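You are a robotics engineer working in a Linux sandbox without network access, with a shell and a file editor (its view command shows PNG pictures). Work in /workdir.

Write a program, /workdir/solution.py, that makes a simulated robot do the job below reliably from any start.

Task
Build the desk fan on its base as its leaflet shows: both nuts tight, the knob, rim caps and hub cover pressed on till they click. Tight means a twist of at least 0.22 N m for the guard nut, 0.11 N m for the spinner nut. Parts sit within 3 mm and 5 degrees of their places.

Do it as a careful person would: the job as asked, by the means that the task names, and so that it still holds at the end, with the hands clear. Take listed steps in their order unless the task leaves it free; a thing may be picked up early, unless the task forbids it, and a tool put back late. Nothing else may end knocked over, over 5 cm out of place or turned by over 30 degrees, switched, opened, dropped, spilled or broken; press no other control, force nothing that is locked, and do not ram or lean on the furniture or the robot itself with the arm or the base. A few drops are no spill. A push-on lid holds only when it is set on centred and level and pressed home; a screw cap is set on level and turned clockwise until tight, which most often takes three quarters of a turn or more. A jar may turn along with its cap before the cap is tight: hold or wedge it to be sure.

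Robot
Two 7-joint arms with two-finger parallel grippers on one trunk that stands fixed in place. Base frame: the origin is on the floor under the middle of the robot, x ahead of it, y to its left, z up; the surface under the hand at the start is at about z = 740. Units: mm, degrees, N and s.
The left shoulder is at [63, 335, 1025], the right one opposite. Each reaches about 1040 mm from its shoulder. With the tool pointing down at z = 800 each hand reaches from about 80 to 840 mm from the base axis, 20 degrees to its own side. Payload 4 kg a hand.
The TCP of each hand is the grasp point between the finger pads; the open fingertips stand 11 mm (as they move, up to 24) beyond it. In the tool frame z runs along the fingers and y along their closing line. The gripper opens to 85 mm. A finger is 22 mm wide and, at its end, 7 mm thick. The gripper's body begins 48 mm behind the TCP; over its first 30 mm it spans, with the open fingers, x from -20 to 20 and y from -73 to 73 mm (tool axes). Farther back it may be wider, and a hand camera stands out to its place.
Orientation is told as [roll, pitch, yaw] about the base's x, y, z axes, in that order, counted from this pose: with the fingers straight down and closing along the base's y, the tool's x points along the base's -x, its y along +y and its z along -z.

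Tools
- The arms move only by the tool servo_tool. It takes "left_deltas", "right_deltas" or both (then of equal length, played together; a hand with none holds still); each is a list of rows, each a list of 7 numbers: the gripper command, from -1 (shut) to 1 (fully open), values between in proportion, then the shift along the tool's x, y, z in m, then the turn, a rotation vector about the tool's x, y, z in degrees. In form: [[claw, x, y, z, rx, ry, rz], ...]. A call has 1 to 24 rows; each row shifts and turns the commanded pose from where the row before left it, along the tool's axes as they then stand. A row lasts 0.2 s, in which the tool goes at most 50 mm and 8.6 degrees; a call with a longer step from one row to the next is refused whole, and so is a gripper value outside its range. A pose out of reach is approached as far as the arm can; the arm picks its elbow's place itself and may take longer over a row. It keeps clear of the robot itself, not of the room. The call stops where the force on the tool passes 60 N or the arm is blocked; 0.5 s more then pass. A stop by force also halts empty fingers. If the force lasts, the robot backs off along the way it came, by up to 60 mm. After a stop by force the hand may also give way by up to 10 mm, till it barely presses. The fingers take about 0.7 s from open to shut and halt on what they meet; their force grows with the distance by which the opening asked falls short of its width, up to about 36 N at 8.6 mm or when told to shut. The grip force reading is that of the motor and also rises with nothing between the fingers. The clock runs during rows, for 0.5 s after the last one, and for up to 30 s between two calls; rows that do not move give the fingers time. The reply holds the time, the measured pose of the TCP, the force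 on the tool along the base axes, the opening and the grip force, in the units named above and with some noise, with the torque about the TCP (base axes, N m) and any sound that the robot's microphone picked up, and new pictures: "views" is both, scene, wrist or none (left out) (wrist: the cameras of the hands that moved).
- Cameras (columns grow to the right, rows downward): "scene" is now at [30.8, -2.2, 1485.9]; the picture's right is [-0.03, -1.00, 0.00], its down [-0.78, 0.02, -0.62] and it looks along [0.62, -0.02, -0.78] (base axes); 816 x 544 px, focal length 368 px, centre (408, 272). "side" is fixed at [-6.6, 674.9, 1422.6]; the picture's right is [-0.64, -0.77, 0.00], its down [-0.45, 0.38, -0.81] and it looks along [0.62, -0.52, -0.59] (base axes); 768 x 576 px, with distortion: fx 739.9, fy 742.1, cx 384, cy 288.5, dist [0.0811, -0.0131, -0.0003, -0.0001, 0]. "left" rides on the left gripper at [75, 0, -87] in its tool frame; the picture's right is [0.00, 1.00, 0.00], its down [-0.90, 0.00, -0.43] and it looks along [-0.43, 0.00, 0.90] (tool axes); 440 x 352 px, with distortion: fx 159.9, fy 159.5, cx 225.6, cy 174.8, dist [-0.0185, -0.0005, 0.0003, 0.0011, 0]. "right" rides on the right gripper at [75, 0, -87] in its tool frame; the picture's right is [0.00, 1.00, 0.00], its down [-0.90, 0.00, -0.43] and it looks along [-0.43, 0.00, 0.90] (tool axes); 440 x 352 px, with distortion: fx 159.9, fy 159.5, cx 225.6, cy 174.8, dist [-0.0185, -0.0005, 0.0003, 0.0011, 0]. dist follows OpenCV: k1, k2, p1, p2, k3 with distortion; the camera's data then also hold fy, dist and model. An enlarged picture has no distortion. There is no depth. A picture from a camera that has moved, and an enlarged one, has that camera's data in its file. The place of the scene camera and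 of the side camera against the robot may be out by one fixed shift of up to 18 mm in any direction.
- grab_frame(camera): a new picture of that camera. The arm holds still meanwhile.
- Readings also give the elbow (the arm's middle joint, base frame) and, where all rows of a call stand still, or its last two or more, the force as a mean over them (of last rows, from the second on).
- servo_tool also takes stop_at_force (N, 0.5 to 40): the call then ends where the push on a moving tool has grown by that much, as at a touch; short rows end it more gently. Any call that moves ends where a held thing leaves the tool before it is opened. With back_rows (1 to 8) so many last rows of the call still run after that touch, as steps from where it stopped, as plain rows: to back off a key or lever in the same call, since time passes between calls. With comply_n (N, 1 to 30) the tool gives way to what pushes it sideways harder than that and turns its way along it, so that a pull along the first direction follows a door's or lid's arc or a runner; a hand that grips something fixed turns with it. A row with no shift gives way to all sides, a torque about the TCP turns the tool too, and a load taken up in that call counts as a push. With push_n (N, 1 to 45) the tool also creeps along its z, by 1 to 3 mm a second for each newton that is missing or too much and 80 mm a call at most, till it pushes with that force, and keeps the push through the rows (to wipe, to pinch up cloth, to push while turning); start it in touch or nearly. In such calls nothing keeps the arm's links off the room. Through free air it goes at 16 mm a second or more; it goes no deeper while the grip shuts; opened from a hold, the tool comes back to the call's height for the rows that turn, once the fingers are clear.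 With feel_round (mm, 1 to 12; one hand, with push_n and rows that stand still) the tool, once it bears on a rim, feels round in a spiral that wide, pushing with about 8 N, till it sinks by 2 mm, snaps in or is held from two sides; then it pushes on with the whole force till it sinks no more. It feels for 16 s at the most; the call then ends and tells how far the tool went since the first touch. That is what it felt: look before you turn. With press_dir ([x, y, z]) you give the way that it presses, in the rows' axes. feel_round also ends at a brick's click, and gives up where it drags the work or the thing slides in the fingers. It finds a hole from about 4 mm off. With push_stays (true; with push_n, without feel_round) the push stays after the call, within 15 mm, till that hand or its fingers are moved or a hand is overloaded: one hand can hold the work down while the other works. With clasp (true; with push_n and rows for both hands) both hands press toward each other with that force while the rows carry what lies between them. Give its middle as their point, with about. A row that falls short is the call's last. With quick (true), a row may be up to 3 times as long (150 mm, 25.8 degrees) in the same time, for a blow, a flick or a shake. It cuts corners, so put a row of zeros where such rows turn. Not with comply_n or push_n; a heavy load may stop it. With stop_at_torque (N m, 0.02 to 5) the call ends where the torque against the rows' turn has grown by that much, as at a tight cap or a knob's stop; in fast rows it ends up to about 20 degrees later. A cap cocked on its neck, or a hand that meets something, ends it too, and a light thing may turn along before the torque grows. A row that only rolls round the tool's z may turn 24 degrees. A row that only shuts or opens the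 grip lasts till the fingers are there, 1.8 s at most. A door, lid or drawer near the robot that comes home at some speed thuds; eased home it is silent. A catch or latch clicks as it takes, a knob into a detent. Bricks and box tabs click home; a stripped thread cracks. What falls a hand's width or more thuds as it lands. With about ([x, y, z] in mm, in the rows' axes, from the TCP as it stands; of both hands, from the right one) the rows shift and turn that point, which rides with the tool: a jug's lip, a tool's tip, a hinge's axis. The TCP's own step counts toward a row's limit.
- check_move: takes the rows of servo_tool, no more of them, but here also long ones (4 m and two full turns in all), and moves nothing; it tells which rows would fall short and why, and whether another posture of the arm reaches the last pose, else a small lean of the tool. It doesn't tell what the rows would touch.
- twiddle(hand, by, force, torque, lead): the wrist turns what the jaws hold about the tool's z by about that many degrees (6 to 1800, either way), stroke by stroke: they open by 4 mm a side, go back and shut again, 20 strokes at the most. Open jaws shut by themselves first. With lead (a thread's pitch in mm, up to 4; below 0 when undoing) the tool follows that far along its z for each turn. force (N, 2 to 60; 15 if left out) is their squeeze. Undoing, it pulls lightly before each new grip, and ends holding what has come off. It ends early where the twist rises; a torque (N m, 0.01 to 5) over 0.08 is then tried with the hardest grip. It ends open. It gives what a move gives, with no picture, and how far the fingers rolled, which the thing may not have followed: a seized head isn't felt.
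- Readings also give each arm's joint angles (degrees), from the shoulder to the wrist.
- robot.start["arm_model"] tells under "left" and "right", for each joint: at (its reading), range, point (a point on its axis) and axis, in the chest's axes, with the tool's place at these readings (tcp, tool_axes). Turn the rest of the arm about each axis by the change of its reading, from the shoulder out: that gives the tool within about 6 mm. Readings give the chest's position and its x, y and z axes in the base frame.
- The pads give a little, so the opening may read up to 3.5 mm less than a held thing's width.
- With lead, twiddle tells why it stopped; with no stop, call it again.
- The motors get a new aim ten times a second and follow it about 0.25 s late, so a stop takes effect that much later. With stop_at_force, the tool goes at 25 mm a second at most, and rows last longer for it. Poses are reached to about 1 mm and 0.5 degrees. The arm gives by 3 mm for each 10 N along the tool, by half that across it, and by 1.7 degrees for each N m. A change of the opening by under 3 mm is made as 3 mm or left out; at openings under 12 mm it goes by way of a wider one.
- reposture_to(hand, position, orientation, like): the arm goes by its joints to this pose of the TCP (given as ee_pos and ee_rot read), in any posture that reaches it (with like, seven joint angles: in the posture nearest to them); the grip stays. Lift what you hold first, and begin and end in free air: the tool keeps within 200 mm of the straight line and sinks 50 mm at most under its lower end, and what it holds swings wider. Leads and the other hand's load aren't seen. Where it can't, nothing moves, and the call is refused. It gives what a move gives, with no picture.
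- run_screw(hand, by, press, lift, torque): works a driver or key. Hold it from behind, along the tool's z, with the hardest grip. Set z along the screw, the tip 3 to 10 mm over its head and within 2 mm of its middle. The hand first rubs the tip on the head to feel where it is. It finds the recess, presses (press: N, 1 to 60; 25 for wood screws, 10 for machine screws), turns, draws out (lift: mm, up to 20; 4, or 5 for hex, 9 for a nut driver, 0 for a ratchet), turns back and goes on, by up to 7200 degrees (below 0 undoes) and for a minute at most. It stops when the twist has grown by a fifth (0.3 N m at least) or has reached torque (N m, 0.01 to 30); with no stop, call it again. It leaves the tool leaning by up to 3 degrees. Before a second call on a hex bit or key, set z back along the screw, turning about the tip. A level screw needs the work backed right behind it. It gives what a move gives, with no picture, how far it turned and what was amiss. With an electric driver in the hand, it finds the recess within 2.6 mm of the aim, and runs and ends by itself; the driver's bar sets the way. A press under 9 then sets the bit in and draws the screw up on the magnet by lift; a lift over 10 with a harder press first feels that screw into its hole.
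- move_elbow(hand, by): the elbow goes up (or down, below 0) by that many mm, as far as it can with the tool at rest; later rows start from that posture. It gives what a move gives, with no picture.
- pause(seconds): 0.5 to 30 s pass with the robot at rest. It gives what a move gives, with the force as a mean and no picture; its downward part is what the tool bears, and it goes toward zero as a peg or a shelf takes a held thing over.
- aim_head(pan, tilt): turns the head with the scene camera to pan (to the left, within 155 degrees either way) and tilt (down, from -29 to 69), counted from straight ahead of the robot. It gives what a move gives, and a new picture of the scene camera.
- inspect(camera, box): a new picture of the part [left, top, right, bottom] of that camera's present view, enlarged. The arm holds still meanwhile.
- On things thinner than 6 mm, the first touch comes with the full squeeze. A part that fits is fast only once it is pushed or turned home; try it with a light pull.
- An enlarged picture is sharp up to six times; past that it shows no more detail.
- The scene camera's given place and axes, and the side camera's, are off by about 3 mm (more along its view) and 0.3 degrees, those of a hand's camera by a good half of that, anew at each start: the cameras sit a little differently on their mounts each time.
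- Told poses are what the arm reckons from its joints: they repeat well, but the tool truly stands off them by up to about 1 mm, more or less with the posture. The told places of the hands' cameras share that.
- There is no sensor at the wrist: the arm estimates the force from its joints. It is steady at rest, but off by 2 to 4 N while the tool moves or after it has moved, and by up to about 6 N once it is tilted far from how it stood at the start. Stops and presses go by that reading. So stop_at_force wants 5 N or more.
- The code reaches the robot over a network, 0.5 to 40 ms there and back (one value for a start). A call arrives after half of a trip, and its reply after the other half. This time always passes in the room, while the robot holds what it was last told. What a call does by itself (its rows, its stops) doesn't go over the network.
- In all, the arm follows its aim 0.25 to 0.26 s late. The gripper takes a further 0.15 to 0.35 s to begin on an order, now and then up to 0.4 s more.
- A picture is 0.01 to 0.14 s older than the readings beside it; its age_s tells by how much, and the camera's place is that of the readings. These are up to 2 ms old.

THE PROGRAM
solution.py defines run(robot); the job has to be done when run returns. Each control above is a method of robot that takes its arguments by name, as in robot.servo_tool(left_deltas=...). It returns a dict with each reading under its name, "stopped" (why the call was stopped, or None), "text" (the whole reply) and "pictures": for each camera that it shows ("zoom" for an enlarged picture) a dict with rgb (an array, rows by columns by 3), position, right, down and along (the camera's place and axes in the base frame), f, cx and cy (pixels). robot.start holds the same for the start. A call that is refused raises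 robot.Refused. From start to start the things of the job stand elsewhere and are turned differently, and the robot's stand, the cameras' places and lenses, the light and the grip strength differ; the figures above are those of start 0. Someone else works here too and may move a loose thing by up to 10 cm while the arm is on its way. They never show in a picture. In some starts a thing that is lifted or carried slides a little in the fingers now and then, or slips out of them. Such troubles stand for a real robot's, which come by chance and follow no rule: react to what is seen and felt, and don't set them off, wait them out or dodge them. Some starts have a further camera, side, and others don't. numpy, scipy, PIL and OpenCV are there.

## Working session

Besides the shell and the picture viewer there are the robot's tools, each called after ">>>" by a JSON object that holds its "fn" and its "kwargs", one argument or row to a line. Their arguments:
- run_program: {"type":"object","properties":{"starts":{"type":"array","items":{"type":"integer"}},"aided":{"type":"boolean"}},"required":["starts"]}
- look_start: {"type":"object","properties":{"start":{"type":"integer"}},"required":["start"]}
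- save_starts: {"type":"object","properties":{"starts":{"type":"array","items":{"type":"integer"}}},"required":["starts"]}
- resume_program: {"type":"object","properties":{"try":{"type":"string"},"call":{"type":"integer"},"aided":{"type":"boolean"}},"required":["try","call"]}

Start 0 reads:
clock: 0.0
left_ee_pos: [530.4, 334.5, 1006.2]
left_ee_rot: [0.1, -0.1, 0.0]
left_wrist_force: [0.0, 0.0, 0.0]
left_wrist_torque: [0.0, 0.0, 0.0]
left_gripper_width: 85.2
left_grip_force: 0.1
left_joint angles: [29.7, 28.5, 48.2, 84.8, -21.4, 76.2, -159.8]
left_elbow: [242.1, 234.9, 1392.1]
right_ee_pos: [453.2, -76.1, 1055.5]
right_ee_rot: [0.0, -0.1, -0.1]
right_wrist_force: [0.0, 0.0, 0.0]
right_wrist_torque: [0.0, 0.0, 0.0]
right_gripper_width: 85.2
right_grip_force: 0.1
right_joint angles: [19.0, 23.6, -21.5, 76.6, 8.7, 81.3, 139.7]
right_elbow: [219.1, -281.1, 1410.9]
chest position: [0.1, -0.0, 1024.7]
chest axes: [[1.0, 0.0, 0.0], [0.0, 1.0, 0.0], [0.0, 0.0, 1.0]]
head pan, tilt: [-1.5, 51.5]
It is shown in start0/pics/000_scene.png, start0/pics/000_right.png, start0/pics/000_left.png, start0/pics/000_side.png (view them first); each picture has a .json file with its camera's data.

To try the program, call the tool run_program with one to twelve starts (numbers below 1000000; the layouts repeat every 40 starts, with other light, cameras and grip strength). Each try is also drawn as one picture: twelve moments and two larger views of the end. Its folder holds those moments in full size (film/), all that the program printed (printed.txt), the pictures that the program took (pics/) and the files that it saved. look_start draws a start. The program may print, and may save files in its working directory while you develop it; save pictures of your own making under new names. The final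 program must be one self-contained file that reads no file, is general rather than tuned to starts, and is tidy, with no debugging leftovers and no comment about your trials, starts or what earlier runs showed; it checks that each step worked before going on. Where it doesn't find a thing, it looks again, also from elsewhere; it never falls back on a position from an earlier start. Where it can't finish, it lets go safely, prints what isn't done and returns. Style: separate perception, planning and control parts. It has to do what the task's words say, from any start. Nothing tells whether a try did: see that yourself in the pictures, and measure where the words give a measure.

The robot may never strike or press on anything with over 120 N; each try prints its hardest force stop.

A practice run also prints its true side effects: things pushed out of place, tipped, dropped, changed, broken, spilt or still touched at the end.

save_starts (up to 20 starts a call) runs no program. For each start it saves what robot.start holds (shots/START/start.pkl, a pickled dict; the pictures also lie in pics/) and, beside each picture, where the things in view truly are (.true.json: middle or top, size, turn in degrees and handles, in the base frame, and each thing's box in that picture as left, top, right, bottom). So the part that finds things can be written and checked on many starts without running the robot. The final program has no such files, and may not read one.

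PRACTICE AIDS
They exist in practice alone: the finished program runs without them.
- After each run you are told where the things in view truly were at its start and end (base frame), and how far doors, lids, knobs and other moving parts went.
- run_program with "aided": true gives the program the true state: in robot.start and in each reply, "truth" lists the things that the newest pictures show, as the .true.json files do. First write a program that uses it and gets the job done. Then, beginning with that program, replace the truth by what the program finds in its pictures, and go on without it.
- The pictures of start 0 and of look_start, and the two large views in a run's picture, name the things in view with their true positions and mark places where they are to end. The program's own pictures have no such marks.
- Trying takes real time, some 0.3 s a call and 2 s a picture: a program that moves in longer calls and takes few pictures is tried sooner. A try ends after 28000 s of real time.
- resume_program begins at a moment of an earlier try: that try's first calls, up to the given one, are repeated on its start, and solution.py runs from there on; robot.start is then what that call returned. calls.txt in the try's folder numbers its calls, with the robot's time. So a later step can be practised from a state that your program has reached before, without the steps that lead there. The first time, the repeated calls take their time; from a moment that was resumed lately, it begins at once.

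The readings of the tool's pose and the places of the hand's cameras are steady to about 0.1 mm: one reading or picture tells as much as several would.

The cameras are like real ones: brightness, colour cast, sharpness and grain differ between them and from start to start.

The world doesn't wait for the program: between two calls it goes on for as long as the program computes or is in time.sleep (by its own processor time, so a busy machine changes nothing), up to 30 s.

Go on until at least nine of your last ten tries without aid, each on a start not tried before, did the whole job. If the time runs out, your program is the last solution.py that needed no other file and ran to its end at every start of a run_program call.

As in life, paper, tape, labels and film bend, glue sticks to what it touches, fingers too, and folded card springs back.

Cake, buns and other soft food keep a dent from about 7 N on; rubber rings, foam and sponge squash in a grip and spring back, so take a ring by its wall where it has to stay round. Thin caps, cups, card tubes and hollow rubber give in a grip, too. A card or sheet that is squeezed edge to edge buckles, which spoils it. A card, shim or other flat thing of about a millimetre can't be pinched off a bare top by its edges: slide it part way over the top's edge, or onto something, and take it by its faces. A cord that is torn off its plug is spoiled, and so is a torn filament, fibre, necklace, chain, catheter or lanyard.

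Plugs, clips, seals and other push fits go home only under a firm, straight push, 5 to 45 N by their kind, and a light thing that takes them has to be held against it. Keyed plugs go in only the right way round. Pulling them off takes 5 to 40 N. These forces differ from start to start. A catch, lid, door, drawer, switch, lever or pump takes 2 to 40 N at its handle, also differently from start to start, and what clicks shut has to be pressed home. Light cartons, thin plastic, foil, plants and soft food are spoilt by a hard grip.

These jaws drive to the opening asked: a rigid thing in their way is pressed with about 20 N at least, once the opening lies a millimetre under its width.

```bash
cd /workdir; ls -laR . | head -50; for f in start0/pics/*.json; do echo $f; cat $f; echo; done; nproc; free -g; python3 -c "import cv2, scipy, numpy, sys; print(cv2.__version__, scipy.__version__, numpy.__version__, sys.version)"; pip list 2>/dev/null
```

```text
.:
total 16
drwxr-xr-x  4 agent agent 4096 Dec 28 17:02 .
drwxr-xr-x 22 root  root  4096 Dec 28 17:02 ..
drwxr-xr-x  2 agent agent 4096 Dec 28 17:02 pics
drwxr-xr-x  3 agent agent 4096 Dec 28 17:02 start0

./pics:
total 8
drwxr-xr-x 2 agent agent 4096 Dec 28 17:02 .
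drwxr-xr-x 4 agent agent 4096 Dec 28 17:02 ..

./start0:
total 12
drwxr-xr-x 3 agent agent 4096 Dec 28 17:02 .
drwxr-xr-x 4 agent agent 4096 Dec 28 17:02 ..
drwxr-xr-x 2 agent agent 4096 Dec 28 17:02 pics

./start0/pics:
total 1492
drwxr-xr-x 2 agent agent   4096 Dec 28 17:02 .
drwxr-xr-x 3 agent agent   4096 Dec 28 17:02 ..
-rw-r--r-- 1 agent agent    273 Jan  1  1970 000_left.json
-rw-r--r-- 1 agent agent 213731 Jan  1  1970 000_left.png
-rw-r--r-- 1 agent agent    273 Jan  1  1970 000_right.json
-rw-r--r-- 1 agent agent 226056 Jan  1  1970 000_right.png
-rw-r--r-- 1 agent agent    194 Jan  1  1970 000_scene.json
-rw-r--r-- 1 agent agent 479385 Jan  1  1970 000_scene.png
-rw-r--r-- 1 agent agent    274 Jan  1  1970 000_side.json
-rw-r--r-- 1 agent agent 571485 Jan  1  1970 000_side.png
start0/pics/000_left.json
{"position": [455.6, 334.7, 1093.7], "right": [-0.0006, 1.0, 0.0016], "down": [0.9031, -0.0002, 0.4293], "along": [0.4293, 0.0017, -0.9032], "f": 159.9, "cx": 225.6, "cy": 174.8, "fy": 159.5, "dist": [-0.0185, -0.0005, 0.0003, 0.0011, 0], "model": "radial", "age_s": 0.044}
start0/pics/000_right.json
{"position": [378.3, -74.9, 1141.8], "right": [0.0015, 1.0, -0.0001], "down": [0.9027, -0.0012, 0.4302], "along": [0.4302, -0.0007, -0.9027], "f": 159.9, "cx": 225.6, "cy": 174.8, "fy": 159.5, "dist": [-0.0185, -0.0005, 0.0003, 0.0011, 0], "model": "radial", "age_s": 0.05}
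start0/pics/000_scene.json
{"position": [30.8, -2.2, 1485.9], "right": [-0.0254, -0.9997, 0.0], "down": [-0.7818, 0.0198, -0.6232], "along": [0.623, -0.0158, -0.7821], "f": 367.6, "cx": 408.0, "cy": 272.0, "age_s": 0.042}
start0/pics/000_side.json
{"position": [-6.6, 674.9, 1422.6], "right": [-0.6431, -0.7658, 0.0], "down": [-0.45, 0.3779, -0.8091], "along": [0.6196, -0.5203, -0.5876], "f": 739.9, "cx": 384.0, "cy": 288.5, "fy": 742.1, "dist": [0.0811, -0.0131, -0.0003, -0.0001, 0], "model": "radial", "age_s": 0.123}
2
               total        used        free      shared  buff/cache   available
Mem:               3           0           3           0           0           3
Swap:              0           0           0
4.12.0 1.16.1 2.3.5 3.13.15 (main, Aug  5 2026, 12:25:43) [GCC 15.3.0]
```

View /workdir/start0/pics/000_scene.png

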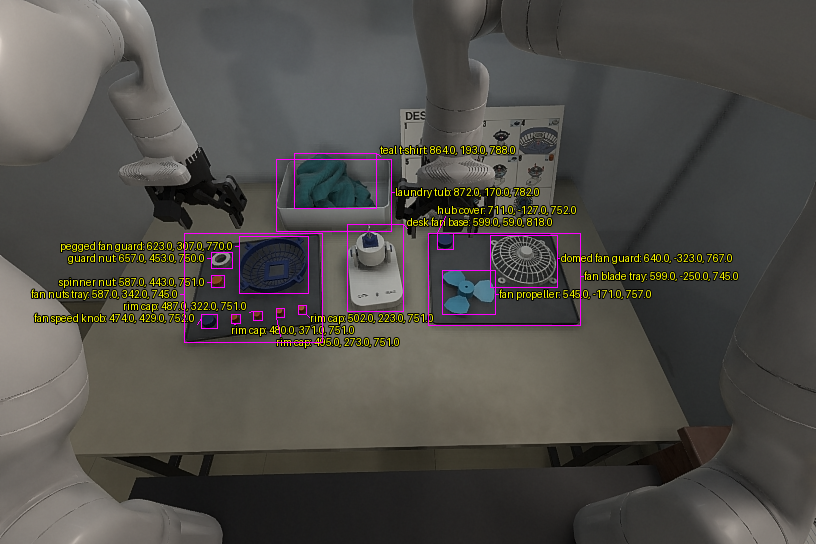

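View /workdir/start0/pics/000_right.png

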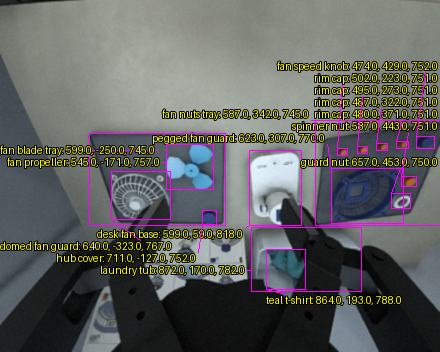

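View /workdir/start0/pics/000_left.png

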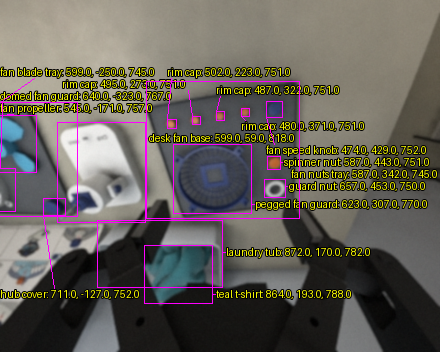

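View /workdir/start0/pics/000_side.png

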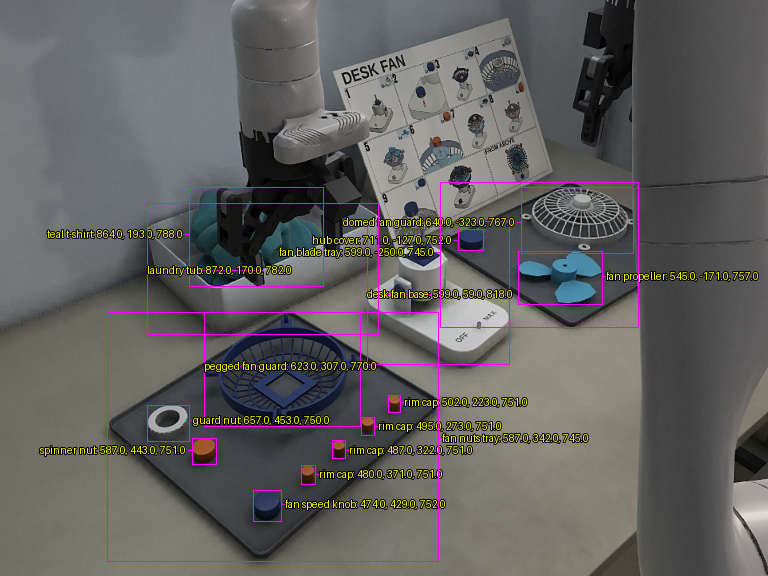

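>>> {"fn": "save_starts", "kwargs": {
  "starts": [0,1,2,3,4,5,6,7,8,9,10,11,12,13,14,15,16,17,18,19]
}}

```text
shots/0: start.pkl, pics/000_scene.true.json, pics/000_right.true.json, pics/000_left.true.json, pics/000_side.true.json
shots/1: start.pkl, pics/000_scene.true.json, pics/000_right.true.json, pics/000_left.true.json, pics/000_side.true.json
shots/2: start.pkl, pics/000_scene.true.json, pics/000_right.true.json, pics/000_left.true.json, pics/000_side.true.json
shots/3: start.pkl, pics/000_scene.true.json, pics/000_right.true.json, pics/000_left.true.json, pics/000_side.true.json
shots/4: start.pkl, pics/000_scene.true.json, pics/000_right.true.json, pics/000_left.true.json, pics/000_side.true.json
shots/5: start.pkl, pics/000_scene.true.json, pics/000_right.true.json, pics/000_left.true.json, pics/000_side.true.json
shots/6: start.pkl, pics/000_scene.true.json, pics/000_right.true.json, pics/000_left.true.json, pics/000_side.true.json
shots/7: start.pkl, pics/000_scene.true.json, pics/000_right.true.json, pics/000_left.true.json, pics/000_side.true.json
shots/8: start.pkl, pics/000_scene.true.json, pics/000_right.true.json, pics/000_left.true.json, pics/000_side.true.json
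shots/9: start.pkl, pics/000_scene.true.json, pics/000_right.true.json, pics/000_left.true.json, pics/000_side.true.json
shots/10: start.pkl, pics/000_scene.true.json, pics/000_right.true.json, pics/000_left.true.json, pics/000_side.true.json
shots/11: start.pkl, pics/000_scene.true.json, pics/000_right.true.json, pics/000_left.true.json, pics/000_side.true.json
shots/12: start.pkl, pics/000_scene.true.json, pics/000_right.true.json, pics/000_left.true.json, pics/000_side.true.json
shots/13: start.pkl, pics/000_scene.true.json, pics/000_right.true.json, pics/000_left.true.json, pics/000_side.true.json
shots/14: start.pkl, pics/000_scene.true.json, pics/000_right.true.json, pics/000_left.true.json, pics/000_side.true.json
shots/15: start.pkl, pics/000_scene.true.json, pics/000_right.true.json, pics/000_left.true.json, pics/000_side.true.json
shots/16: start.pkl, pics/000_scene.true.json, pics/000_right.true.json, pics/000_left.true.json, pics/000_side.true.json
shots/17: start.pkl, pics/000_scene.true.json, pics/000_right.true.json, pics/000_left.true.json, pics/000_side.true.json
shots/18: start.pkl, pics/000_scene.true.json, pics/000_right.true.json, pics/000_left.true.json, pics/000_side.true.json
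shots/19: start.pkl, pics/000_scene.true.json, pics/000_right.true.json, pics/000_left.true.json, pics/000_side.true.json
```

```bash
cd /workdir; ls -R shots | head -40; cat shots/0/pics/*scene*.true.json
```

```text
shots:
0
1
10
11
12
13
14
15
16
17
18
19
2
3
4
5
6
7
8
9

shots/0:
pics
start.pkl

shots/0/pics:
000_left.json
000_left.png
000_left.true.json
000_right.json
000_right.png
000_right.true.json
000_scene.json
000_scene.png
000_scene.true.json
000_side.json
000_side.png
000_side.true.json

{"time_s": 0.0, "things": [{"name": "desk fan base", "centre": [599.0, 59.0, 818.0], "size": [124.0, 194.0, 157.0], "yaw": -82.0, "tilt": 0, "foot_top_z": [740.0, 897.0], "box": [347, 224, 403, 311]}, {"name": "pegged fan guard", "centre": [623.0, 307.0, 770.0], "size": [162.0, 162.0, 52.0], "yaw": -82.0, "tilt": 0, "foot_top_z": [744.0, 796.0], "box": [239, 236, 308, 293]}, {"name": "fan propeller", "centre": [545.0, -171.0, 757.0], "size": [125.0, 133.0, 26.0], "yaw": -91.0, "tilt": 0, "foot_top_z": [744.0, 770.0], "box": [442, 270, 495, 314]}, {"name": "domed fan guard", "centre": [640.0, -323.0, 767.0], "size": [162.0, 162.0, 47.0], "yaw": -91.0, "tilt": 0, "foot_top_z": [744.0, 791.0], "box": [490, 235, 557, 287]}, {"name": "guard nut", "centre": [657.0, 453.0, 750.0], "size": [46.0, 46.0, 13.0], "yaw": -82.0, "tilt": 0, "foot_top_z": [744.0, 757.0], "box": [211, 252, 232, 268]}, {"name": "spinner nut", "centre": [587.0, 443.0, 751.0], "size": [26.0, 26.0, 15.0], "yaw": -82.0, "tilt": 0, "foot_top_z": [744.0, 759.0], "box": [211, 275, 224, 287]}, {"name": "rim cap", "centre": [480.0, 371.0, 751.0], "size": [15.0, 15.0, 15.0], "yaw": -82.0, "tilt": 0, "foot_top_z": [744.0, 759.0], "box": [231, 314, 240, 323]}, {"name": "rim cap", "centre": [487.0, 322.0, 751.0], "size":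 [15.0, 15.0, 15.0], "yaw": -82.0, "tilt": 0, "foot_top_z": [744.0, 759.0], "box": [253, 311, 262, 320]}, {"name": "rim cap", "centre": [495.0, 273.0, 751.0], "size": [15.0, 15.0, 15.0], "yaw": -82.0, "tilt": 0, "foot_top_z": [744.0, 759.0], "box": [276, 308, 284, 317]}, {"name": "rim cap", "centre": [502.0, 223.0, 751.0], "size": [15.0, 15.0, 15.0], "yaw": -82.0, "tilt": 0, "foot_top_z": [744.0, 759.0], "box": [298, 305, 306, 314]}, {"name": "hub cover", "centre": [711.0, -127.0, 752.0], "size": [42.0, 42.0, 17.0], "yaw": -105.0, "tilt": 0, "foot_top_z": [744.0, 761.0], "box": [437, 233, 453, 249]}, {"name": "fan speed knob", "centre": [474.0, 429.0, 752.0], "size": [28.0, 28.0, 16.0], "yaw": 113.0, "tilt": 0, "foot_top_z": [744.0, 760.0], "box": [201, 314, 217, 328]}, {"name": "fan nuts tray", "centre": [587.0, 342.0, 745.0], "size": [300.0, 285.0, 11.0], "yaw": -82.0, "tilt": 0, "foot_top_z": [740.0, 751.0], "box": [184, 233, 322, 342]}, {"name": "fan blade tray", "centre": [599.0, -250.0, 745.0], "size": [340.0, 285.0, 11.0], "yaw": -91.0, "tilt": 0, "foot_top_z": [740.0, 751.0], "box": [428, 233, 580, 325]}, {"name": "teal t-shirt", "centre": [864.0, 193.0, 788.0], "corners": [[927.0, 268.0, 805.0], [774.0, 264.0, 747.0], [800.0, 45.0, 751.0], [949.0, 92.0, 746.0]], "top_z": 888.0, "own_corners": [[770.0, 184.0, 749.0], [874.0, 212.0, 746.0], [783.0, 64.0, 756.0], [795.0, 252.0, 745.0]], "lies_open": 0.12, "neck": [974.0, 160.0, 749.0], "box": [294, 153, 376, 208]}, {"name": "laundry tub", "centre": [872.0, 170.0, 782.0], "size": [300.0, 214.0, 85.0], "yaw": -90.0, "tilt": 0, "foot_top_z": [740.0, 825.0], "box": [276, 159, 391, 231]}]}
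```

>>> {"fn": "save_starts", "kwargs": {
  "starts": [20,21,22,23,24,25,26,27,28,29,30,31,32,33,34,35,36,37,38,39]
}}

```text
shots/20: start.pkl, pics/000_scene.true.json, pics/000_right.true.json, pics/000_left.true.json, pics/000_side.true.json
shots/21: start.pkl, pics/000_scene.true.json, pics/000_right.true.json, pics/000_left.true.json, pics/000_side.true.json
shots/22: start.pkl, pics/000_scene.true.json, pics/000_right.true.json, pics/000_left.true.json, pics/000_side.true.json
shots/23: start.pkl, pics/000_scene.true.json, pics/000_right.true.json, pics/000_left.true.json, pics/000_side.true.json
shots/24: start.pkl, pics/000_scene.true.json, pics/000_right.true.json, pics/000_left.true.json, pics/000_side.true.json
shots/25: start.pkl, pics/000_scene.true.json, pics/000_right.true.json, pics/000_left.true.json, pics/000_side.true.json
shots/26: start.pkl, pics/000_scene.true.json, pics/000_right.true.json, pics/000_left.true.json, pics/000_side.true.json
shots/27: start.pkl, pics/000_scene.true.json, pics/000_right.true.json, pics/000_left.true.json, pics/000_side.true.json
shots/28: start.pkl, pics/000_scene.true.json, pics/000_right.true.json, pics/000_left.true.json, pics/000_side.true.json
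shots/29: start.pkl, pics/000_scene.true.json, pics/000_right.true.json, pics/000_left.true.json, pics/000_side.true.json
shots/30: start.pkl, pics/000_scene.true.json, pics/000_right.true.json, pics/000_left.true.json, pics/000_side.true.json
shots/31: start.pkl, pics/000_scene.true.json, pics/000_right.true.json, pics/000_left.true.json, pics/000_side.true.json
shots/32: start.pkl, pics/000_scene.true.json, pics/000_right.true.json, pics/000_left.true.json, pics/000_side.true.json
shots/33: start.pkl, pics/000_scene.true.json, pics/000_right.true.json, pics/000_left.true.json, pics/000_side.true.json
shots/34: start.pkl, pics/000_scene.true.json, pics/000_right.true.json, pics/000_left.true.json, pics/000_side.true.json
shots/35: start.pkl, pics/000_scene.true.json, pics/000_right.true.json, pics/000_left.true.json, pics/000_side.true.json
shots/36: start.pkl, pics/000_scene.true.json, pics/000_right.true.json, pics/000_left.true.json, pics/000_side.true.json
shots/37: start.pkl, pics/000_scene.true.json, pics/000_right.true.json, pics/000_left.true.json, pics/000_side.true.json
shots/38: start.pkl, pics/000_scene.true.json, pics/000_right.true.json, pics/000_left.true.json, pics/000_side.true.json
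shots/39: start.pkl, pics/000_scene.true.json, pics/000_right.true.json, pics/000_left.true.json, pics/000_side.true.json
```

```bash
cd /workdir; mkdir -p tmp; cat > tmp/mont.py <<'E'
import cv2, numpy as np, sys
def montage(files, out, cols=3, scale=1.0, labels=None):
    ims=[]
    for i,f in enumerate(files):
        im=cv2.imread(f) if isinstance(f,str) else f.copy()
        im=cv2.resize(im,None,fx=scale,fy=scale,interpolation=cv2.INTER_AREA if scale<1 else cv2.INTER_CUBIC)
        cv2.putText(im,str(labels[i]) if labels else (f[-22:] if isinstance(f,str) else str(i)),(4,16),0,0.5,(0,255,255),1)
        ims.append(im)
    h=max(i.shape[0] for i in ims); w=max(i.shape[1] for i in ims)
    rows=(len(ims)+cols-1)//cols
    M=np.zeros((rows*h,cols*w,3),np.uint8)
    for k,im in enumerate(ims):
        M[(k//cols)*h:(k//cols)*h+im.shape[0],(k%cols)*w:(k%cols)*w+im.shape[1]]=im
    cv2.imwrite(out,M)
if __name__=="__main__":
    montage(sys.argv[4:],sys.argv[1],int(sys.argv[2]),float(sys.argv[3]))
E
python3 - <<'E'
import sys; sys.path.insert(0,'tmp')
from mont import *
import pickle
d=pickle.load(open('shots/0/start.pkl','rb'))
for k,v in d.items():
    if k!='pictures': print(k,v)
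print({k:(type(v)) for k,v in d['pictures']['left'].items()})
montage([cv2.imread(f'shots/{i}/pics/000_scene.png')[80:420,100:716] for i in range(12)],'tmp/m.png',3,1.0)
E
```

```text
stopped None
text clock: 0.0
left_ee_pos: [530.4, 334.5, 1006.2]
left_ee_rot: [0.1, -0.1, 0.0]
left_wrist_force: [0.0, 0.0, 0.0]
left_wrist_torque: [0.0, 0.0, 0.0]
left_gripper_width: 85.2
left_grip_force: 0.1
left_joint angles: [29.7, 28.5, 48.2, 84.8, -21.4, 76.2, -159.8]
left_elbow: [242.1, 234.9, 1392.1]
right_ee_pos: [453.2, -76.1, 1055.5]
right_ee_rot: [0.0, -0.1, -0.1]
right_wrist_force: [0.0, 0.0, 0.0]
right_wrist_torque: [0.0, 0.0, 0.0]
right_gripper_width: 85.2
right_grip_force: 0.1
right_joint angles: [19.0, 23.6, -21.5, 76.6, 8.7, 81.3, 139.7]
right_elbow: [219.1, -281.1, 1410.9]
chest position: [0.1, -0.0, 1024.7]
chest axes: [[1.0, 0.0, 0.0], [0.0, 1.0, 0.0], [0.0, 0.0, 1.0]]
head pan, tilt: [-1.5, 51.5]
clock 0.0
left_ee_pos [530.4, 334.5, 1006.2]
left_ee_rot [0.1, -0.1, 0.0]
left_wrist_force [0.0, 0.0, 0.0]
left_wrist_torque [0.0, 0.0, 0.0]
left_gripper_width 85.2
left_grip_force 0.1
left_joint angles [29.7, 28.5, 48.2, 84.8, -21.4, 76.2, -159.8]
left_elbow [242.1, 234.9, 1392.1]
right_ee_pos [453.2, -76.1, 1055.5]
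right_ee_rot [0.0, -0.1, -0.1]
right_wrist_force [0.0, 0.0, 0.0]
right_wrist_torque [0.0, 0.0, 0.0]
right_gripper_width 85.2
right_grip_force 0.1
right_joint angles [19.0, 23.6, -21.5, 76.6, 8.7, 81.3, 139.7]
right_elbow [219.1, -281.1, 1410.9]
chest position [0.1, -0.0, 1024.7]
chest axes [[1.0, 0.0, 0.0], [0.0, 1.0, 0.0], [0.0, 0.0, 1.0]]
head pan, tilt [-1.5, 51.5]
arm_model {'left': {'at': [29.69, 28.48, 48.2, 84.81, -21.43, 76.19, -159.83], 'range': [[-175.0, 175.0], [-126.0, 126.0], [-175.0, 175.0], [2.0, 145.0], [-175.0, 175.0], [-117.0, 117.0], [-175.0, 175.0]], 'point': [[60.0, 330.0, -128.4], [62.7, 334.7, 0.0], [153.0, 290.5, 184.9], [241.7, 235.1, 367.6], [433.3, 299.1, 315.9], [530.0, 334.3, 290.8], [530.3, 334.4, 123.3]], 'axis': [[0.0, 0.0, -1.0], [0.4953, 0.8687, 0.0], [0.4143, -0.2362, 0.879], [-0.2392, 0.9036, 0.3555], [0.912, 0.3347, -0.237], [-0.3443, 0.9388, 0.0005], [0.0015, 0.0011, -1.0]], 'slides': [False, False, False, False, False, False, False], 'tcp': [530.5, 334.5, -18.7], 'tool_axes': [[-1.0, 0.0005, -0.0015], [0.0004, 1.0, 0.0011], [0.0015, 0.0011, -1.0]]}, 'right': {'at': [18.98, 23.6, -21.54, 76.63, 8.67, 81.28, 139.7], 'range': [[-175.0, 175.0], [-126.0, 126.0], [-175.0, 175.0], [2.0, 145.0], [-175.0, 175.0], [-117.0, 117.0], [-175.0, 175.0]], 'point': [[60.0, -330.0, -128.4], [61.7, -335.1, 0.0], [143.5, -313.7, 192.8], [219.1, -281.4, 386.5], [372.7, -143.6, 356.1], [452.6, -76.0, 340.2], [452.9, -76.0, 172.7]], 'axis': [[0.0, 0.0, 1.0], [-0.3252, 0.9456, 0.0], [-0.3785, -0.1302, -0.9164], [-0.6206, 0.7702, 0.147], [-0.7556, -0.6376, 0.1503], [-0.6451, 0.7641, -0.0021], [-0.0023, 0.0008, 1.0]], 'slides': [False, False, False, False, False, False, False], 'tcp': [453.2, -76.1, 30.7], 'tool_axes': [[-1.0, 0.0022, -0.0023], [0.0022, 1.0,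 -0.0008], [0.0023, -0.0008, -1.0]]}}
{'position': <class 'numpy.ndarray'>, 'right': <class 'numpy.ndarray'>, 'down': <class 'numpy.ndarray'>, 'along': <class 'numpy.ndarray'>, 'f': <class 'float'>, 'cx': <class 'float'>, 'cy': <class 'float'>, 'fy': <class 'float'>, 'dist': <class 'numpy.ndarray'>, 'model': <class 'str'>, 'age_s': <class 'float'>, 'rgb': <class 'numpy.ndarray'>}
```

View /workdir/tmp/m.png

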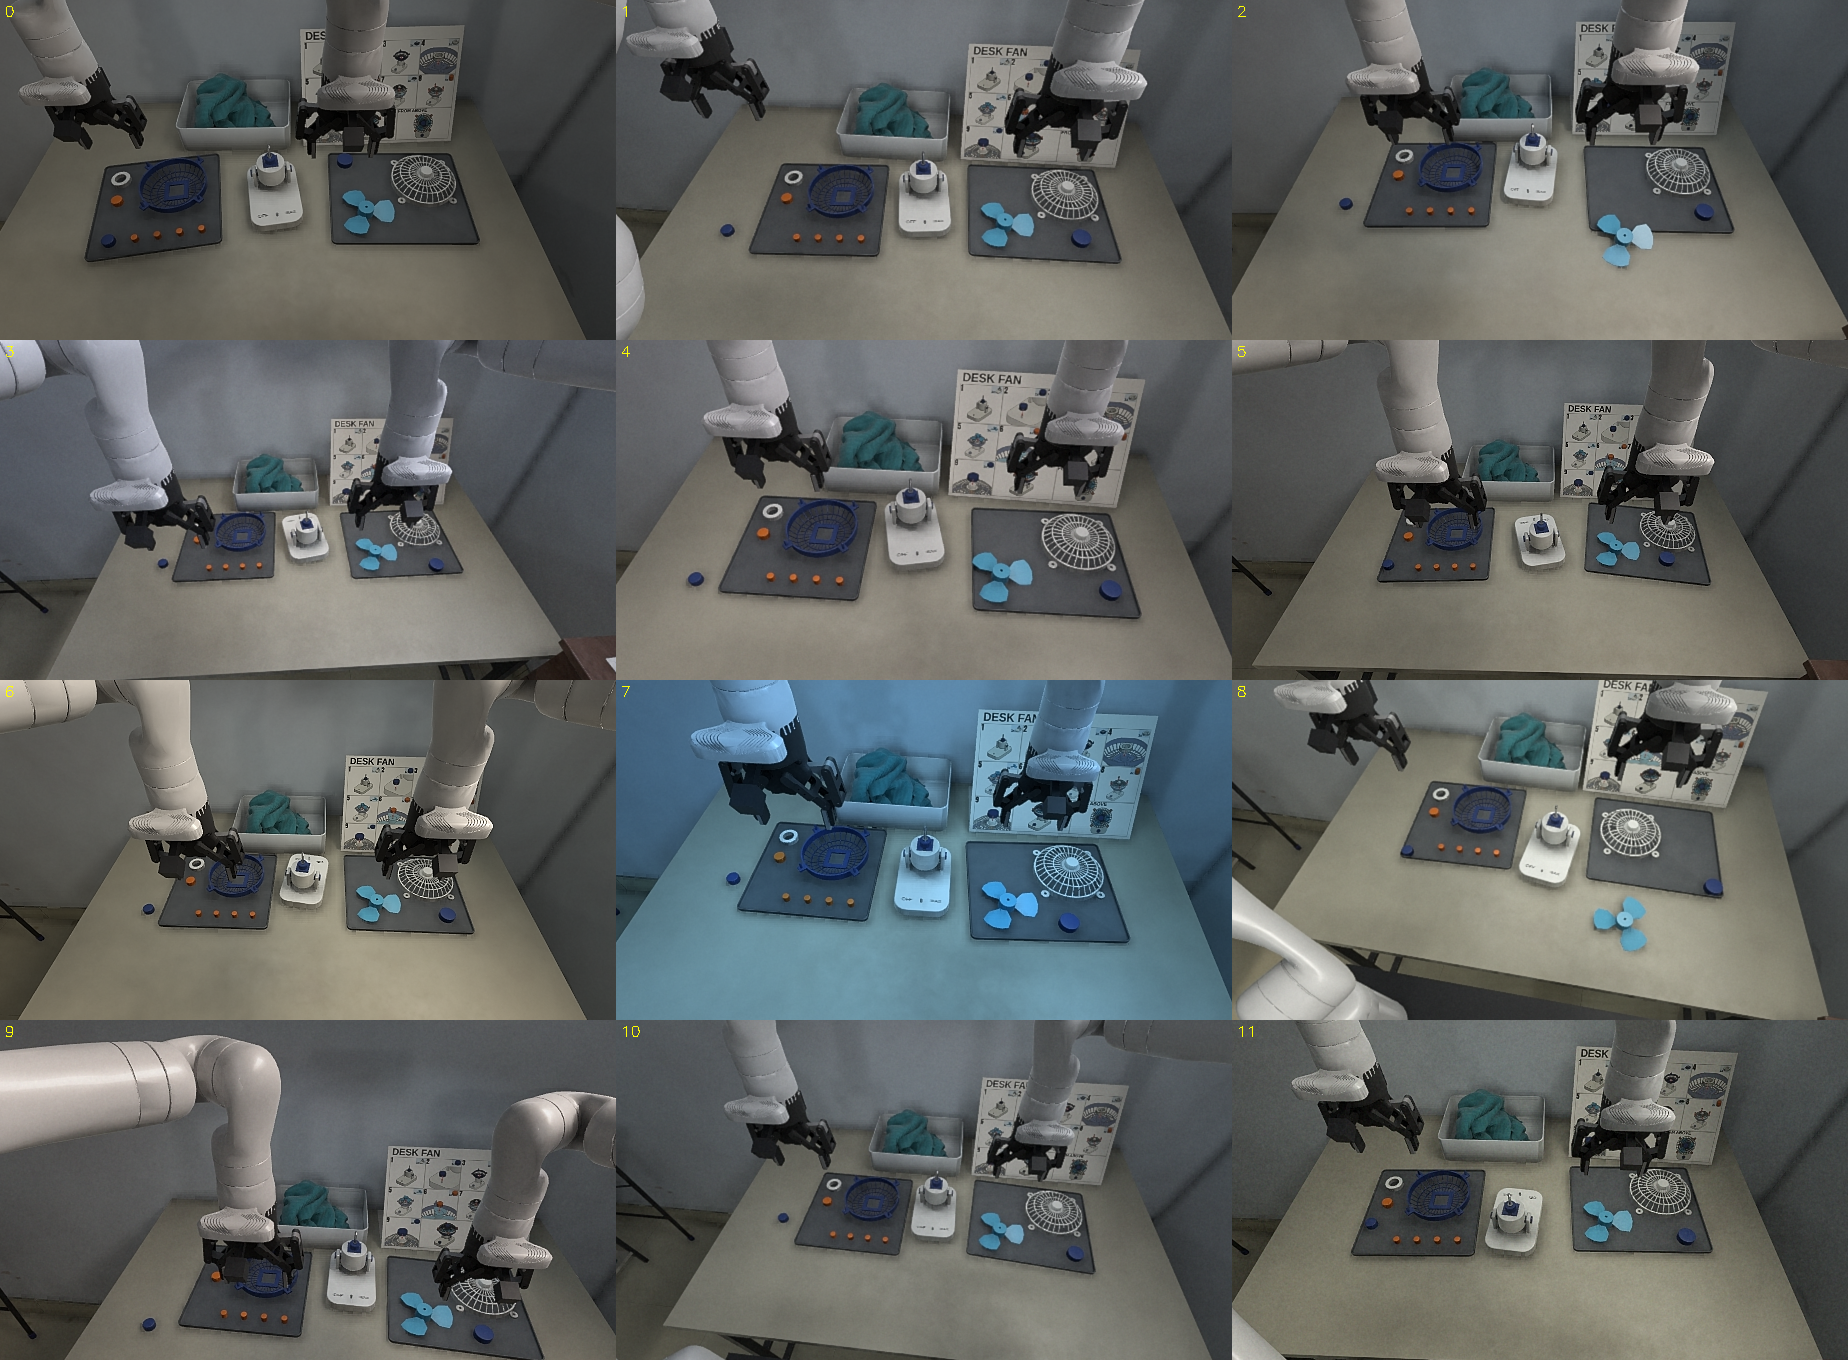

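```bash
cd /workdir; python3 - <<'E'
import sys; sys.path.insert(0,'tmp')
from mont import *
import pickle, json, glob
montage([cv2.imread(f'shots/{i}/pics/000_scene.png')[60:440,100:716] for i in range(12,40)],'tmp/m.png',5,0.65,labels=list(range(12,40)))
for i in range(40):
    T={}
    for f in glob.glob(f'shots/{i}/pics/*.true.json'):
        for t in json.load(open(f))['things']:
            T[(t['name'],tuple(t['centre']))]=t
    d=pickle.load(open(f'shots/{i}/start.pkl','rb'))
    s=f"{i:2d} "
    for n,ab in [('desk fan base','B'),('pegged fan guard','PG'),('fan propeller','P'),('domed fan guard','DG'),('guard nut','GN'),('spinner nut','SN'),('hub cover','H'),('fan speed knob','K')]:
        for (nn,c),t in T.items():
            if nn==n: s+=f"{ab}({c[0]:.0f},{c[1]:.0f},{t['foot_top_z'][0]:.0f}|{t['yaw']:.0f}{'' if t['tilt']==0 else ' T'+str(t['tilt'])}) "
    print(s)
    if i<8: print('    ',sorted(set(k[0] for k in T)-{'desk fan base','pegged fan guard','fan propeller','domed fan guard','guard nut','spinner nut','hub cover','fan speed knob'}), list(d['pictures']), d['chest position'], d['pictures']['scene']['f'], d['pictures']['left']['f'], d['pictures']['left']['rgb'].shape, d['pictures']['scene']['rgb'].shape)
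E
```

```text
 0 B(599,59,740|-82) PG(623,307,744|-82) P(545,-171,744|-91) DG(640,-323,744|-91) GN(657,453,744|-82) SN(587,443,744|-82) H(711,-127,744|-105) K(474,429,744|113) 
     ['fan blade tray', 'fan nuts tray', 'laundry tub', 'rim cap', 'teal t-shirt'] ['scene', 'right', 'left', 'side'] [0.1, -0.0, 1024.7] 367.6 159.9 (352, 440, 3) (544, 816, 3)
 1 B(611,68,740|-83) PG(619,277,744|-87) P(561,-136,744|-89) DG(662,-283,744|-89) GN(665,420,744|-87) SN(596,416,744|-87) H(533,-302,744|40) K(492,528,740|-92) 
     ['fan blade tray', 'fan nuts tray', 'rim cap'] ['scene', 'right', 'left', 'side'] [0.1, 0.1, 1024.7] 371.3 159.9 (352, 440, 3) (544, 816, 3)
 2 B(679,25,740|-97) PG(691,235,744|-90) P(486,-182,733|36 T7) DG(685,-359,744|-91) GN(746,375,744|-90) SN(676,375,744|-90) H(554,-393,744|-39) K(586,485,740|10) 
     ['fan blade tray', 'fan nuts tray', 'rim cap'] ['scene', 'right', 'left', 'side'] [0.1, -0.1, 1024.6] 368.9 159.9 (352, 440, 3) (544, 816, 3)
 3 B(720,-22,740|101) PG(741,185,744|-90) P(640,-247,744|-89) DG(739,-395,744|-89) GN(796,325,744|-90) SN(726,325,744|-90) H(583,-416,744|76) K(637,416,740|-131) 
     ['rim cap'] ['scene', 'right', 'left', 'side'] [-0.1, -0.1, 1024.8] 304.1 159.9 (352, 440, 3) (544, 816, 3)
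 4 B(633,71,740|-78) PG(621,281,744|-90) P(533,-135,744|-78) DG(635,-308,744|-89) GN(675,421,744|-90) SN(605,421,744|-90) H(509,-356,744|177) K(474,527,740|132) 
     ['desk fan leaflet', 'fan blade tray', 'fan nuts tray', 'rim cap'] ['scene', 'right', 'left', 'side'] [0.0, -0.1, 1024.8] 404.6 159.9 (352, 440, 3) (544, 816, 3)
 5 B(679,15,740|103) PG(709,267,744|-87) P(654,-214,744|-97) DG(734,-374,744|-97) GN(757,409,744|-87) SN(687,406,744|-87) H(621,-348,744|175) K(581,431,744|43) 
     ['fan nuts tray', 'rim cap'] ['scene', 'right', 'left', 'side'] [0.1, 0.0, 1024.9] 331.5 159.9 (352, 440, 3) (544, 816, 3)
 6 B(691,31,740|82) PG(691,235,744|-90) P(612,-182,744|-90) DG(709,-332,744|-90) GN(746,375,744|-90) SN(676,375,744|-90) H(576,-366,744|-118) K(572,466,740|-60) 
     ['fan blade tray', 'fan nuts tray', 'rim cap'] ['scene', 'right', 'left', 'side'] [-0.1, 0.1, 1024.9] 323.6 159.9 (352, 440, 3) (544, 816, 3)
 7 B(592,62,740|-89) PG(641,285,744|-90) P(542,-139,744|-86) DG(651,-281,744|-86) GN(696,425,744|-90) SN(626,425,744|-90) H(505,-264,744|127) K(552,515,740|99) 
     ['desk fan leaflet', 'fan blade tray', 'fan nuts tray', 'rim cap'] ['scene', 'right', 'left', 'side'] [0.1, 0.1, 1024.9] 387.1 159.9 (352, 440, 3) (544, 816, 3)
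 8 B(531,65,740|-98) PG(630,274,744|-88) P(357,-138,740|-150) DG(630,-141,744|-174) GN(679,416,744|-88) SN(609,413,744|-88) H(493,-350,744|165) K(468,437,744|53) 
 9 B(741,-37,740|-92) PG(732,187,744|-91) P(647,-220,744|-94) DG(735,-375,744|-94) GN(789,326,744|-91) SN(719,327,744|-91) H(601,-343,744|-120) K(557,446,740|80) 
10 B(602,39,740|-90) PG(621,230,744|-91) P(553,-158,744|-94) DG(639,-314,744|-94) GN(678,369,744|-91) SN(608,370,744|-91) H(501,-353,744|-35) K(535,484,740|25) 
11 B(544,84,740|84) PG(610,291,744|-88) P(553,-154,744|-89) DG(653,-301,744|-89) GN(661,433,744|-88) SN(591,431,744|-88) H(510,-343,744|-122) K(524,452,744|29) 
12 B(574,90,740|-91) PG(641,285,744|-90) P(554,-122,744|-94) DG(643,-278,744|-94) GN(696,425,744|-90) SN(626,425,744|-90) H(515,-322,744|-82) K(458,494,740|-136) 
13 B(707,16,740|80) PG(718,239,744|-93) P(644,-196,744|-92) DG(737,-348,744|-92) GN(780,376,744|-93) SN(710,379,744|-93) H(786,-207,744|-47) K(641,388,744|-93) 
14 B(630,20,740|-77) PG(641,235,744|-90) P(536,-199,744|-83) DG(652,-335,744|-83) GN(696,375,744|-90) SN(626,375,744|-90) H(464,-314,745|7) K(526,475,740|-107) 
15 B(688,20,740|95) PG(660,240,744|-91) P(589,-214,744|-86) DG(698,-356,744|-86) GN(718,379,744|-91) SN(648,380,744|-91) H(715,-216,744|-56) K(518,494,740|76) 
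16 B(621,90,740|-90) PG(631,294,744|-87) P(549,-133,744|-94) DG(636,-288,744|-94) GN(679,436,744|-87) SN(609,433,744|-87) H(507,-241,744|-106) K(504,456,744|-88) 
17 B(573,-75,740|-96) PG(641,135,744|-90) P(552,-323,744|-92) DG(645,-476,744|-92) GN(696,275,744|-90) SN(626,275,744|-90) H(524,-510,744|180) K(557,408,740|21) 
18 B(626,-69,740|-84) PG(691,135,744|-90) P(586,-323,744|-89) DG(686,-471,744|-89) GN(746,275,744|-90) SN(676,275,744|-90) H(527,-491,744|12) K(526,382,740|102) 
19 B(554,15,740|91) PG(607,217,744|-88) P(536,-207,744|-85) DG(646,-347,744|-85) GN(657,359,744|-88) SN(587,357,744|-88) H(495,-328,744|59) K(507,461,740|118) 
20 B(660,-67,740|86) PG(668,140,744|-87) P(489,-353,731|158 T7) DG(674,-453,744|-168) GN(715,283,744|-87) SN(645,279,744|-87) H(677,-306,744|-171) K(533,403,740|-164) 
21 B(667,20,740|-105) PG(669,284,744|-85) P(594,-198,744|-87) DG(699,-342,744|-87) GN(710,429,744|-85) SN(640,422,744|-85) H(566,-328,744|50) K(555,438,744|-150) 
22 B(613,-87,740|-98) PG(641,135,744|-90) P(544,-286,744|-93) DG(634,-440,744|-93) GN(696,275,744|-90) SN(626,275,744|-90) H(706,-289,744|-18) K(390,293,740|156) 
23 B(611,-31,740|81) PG(614,193,744|-89) P(570,-234,744|75) DG(644,-411,744|-91) GN(666,335,744|-89) SN(596,333,744|-89) H(518,-404,744|102) K(463,434,740|-61) 
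24 B(671,-86,740|-87) PG(691,135,744|-90) P(451,-230,739|-151 T1) DG(716,-458,744|175) GN(746,275,744|-90) SN(676,275,744|-90) H(770,-273,744|139) K(517,367,740|154) 
25 B(572,44,740|-89) PG(608,278,744|-85) P(532,-195,744|-85) DG(642,-335,744|-85) GN(651,422,744|-85) SN(581,416,744|-85) H(506,-420,744|-120) K(471,425,744|19) 
26 B(625,24,740|-94) PG(682,223,744|-89) P(603,-187,744|-92) DG(696,-339,744|-92) GN(735,364,744|-89) SN(665,363,744|-89) H(561,-390,744|-27) K(552,472,740|19) 
27 B(685,-79,740|-98) PG(711,131,744|-88) P(658,-295,744|-92) DG(751,-447,744|-92) GN(762,272,744|-88) SN(692,270,744|-88) H(591,-424,744|-41) K(633,376,740|63) 
28 B(575,78,740|-99) PG(641,285,744|-90) P(555,-125,744|-93) DG(646,-278,744|-93) GN(696,425,744|-90) SN(626,425,744|-90) H(497,-344,744|30) K(501,532,740|94) 
29 B(741,-26,740|-91) PG(725,177,744|-90) P(521,-214,734|-73 T7) DG(733,-402,744|-89) GN(780,317,744|-90) SN(710,317,744|-90) H(767,-214,744|14) K(576,413,740|15) 
30 B(660,8,740|-82) PG(674,223,744|-95) P(493,-267,734|-102 T7) DG(701,-349,744|-89) GN(741,357,744|-95) SN(671,364,744|-95) H(728,-212,744|-1) K(576,382,744|30) 
31 B(672,-42,740|-86) PG(666,175,744|-95) P(613,-226,744|-90) DG(711,-375,744|-90) GN(732,310,744|-95) SN(663,315,744|-95) H(780,-254,744|-74) K(607,449,740|52) 
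32 B(634,66,740|95) PG(611,280,744|-89) P(550,-170,744|-92) DG(643,-322,744|-92) GN(663,421,744|-89) SN(593,419,744|-89) H(493,-371,744|162) K(499,418,744|128) 
33 B(683,-25,740|-90) PG(729,174,744|-92) P(642,-221,744|-87) DG(748,-365,744|-87) GN(789,312,744|-92) SN(719,314,744|-92) H(808,-240,744|171) K(597,437,740|-123) 
34 B(578,26,740|-84) PG(691,235,744|-90) P(582,-199,744|-82) DG(699,-334,744|-82) GN(746,375,744|-90) SN(676,375,744|-90) H(555,-352,744|27) K(451,386,740|-169) 
35 B(695,17,740|-88) PG(703,224,744|-92) P(552,-184,735|48 T6) DG(741,-362,744|-94) GN(762,362,744|-92) SN(692,364,744|-92) H(811,-192,744|-102) K(647,471,740|-129) 
36 B(641,66,740|-95) PG(641,285,744|-90) P(535,-165,744|-87) DG(641,-309,744|-87) GN(696,425,744|-90) SN(626,425,744|-90) H(482,-361,744|-9) K(476,538,740|-134) 
37 B(653,-17,740|-84) PG(691,185,744|-90) P(596,-221,744|-94) DG(682,-377,744|-94) GN(746,325,744|-90) SN(676,325,744|-90) H(557,-386,744|0) K(387,267,740|-172) 
38 B(624,-31,740|-103) PG(641,185,744|-90) P(549,-235,744|-89) DG(650,-392,744|1) GN(696,325,744|-90) SN(626,325,744|-90) H(515,-346,744|-15) K(505,414,740|-111) 
39 B(603,-101,740|-93) PG(608,140,744|-94) P(546,-301,744|-93) DG(636,-456,744|-93) GN(673,276,744|-94) SN(603,281,744|-94) H(712,-265,744|163) K(515,314,744|-59) 
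```

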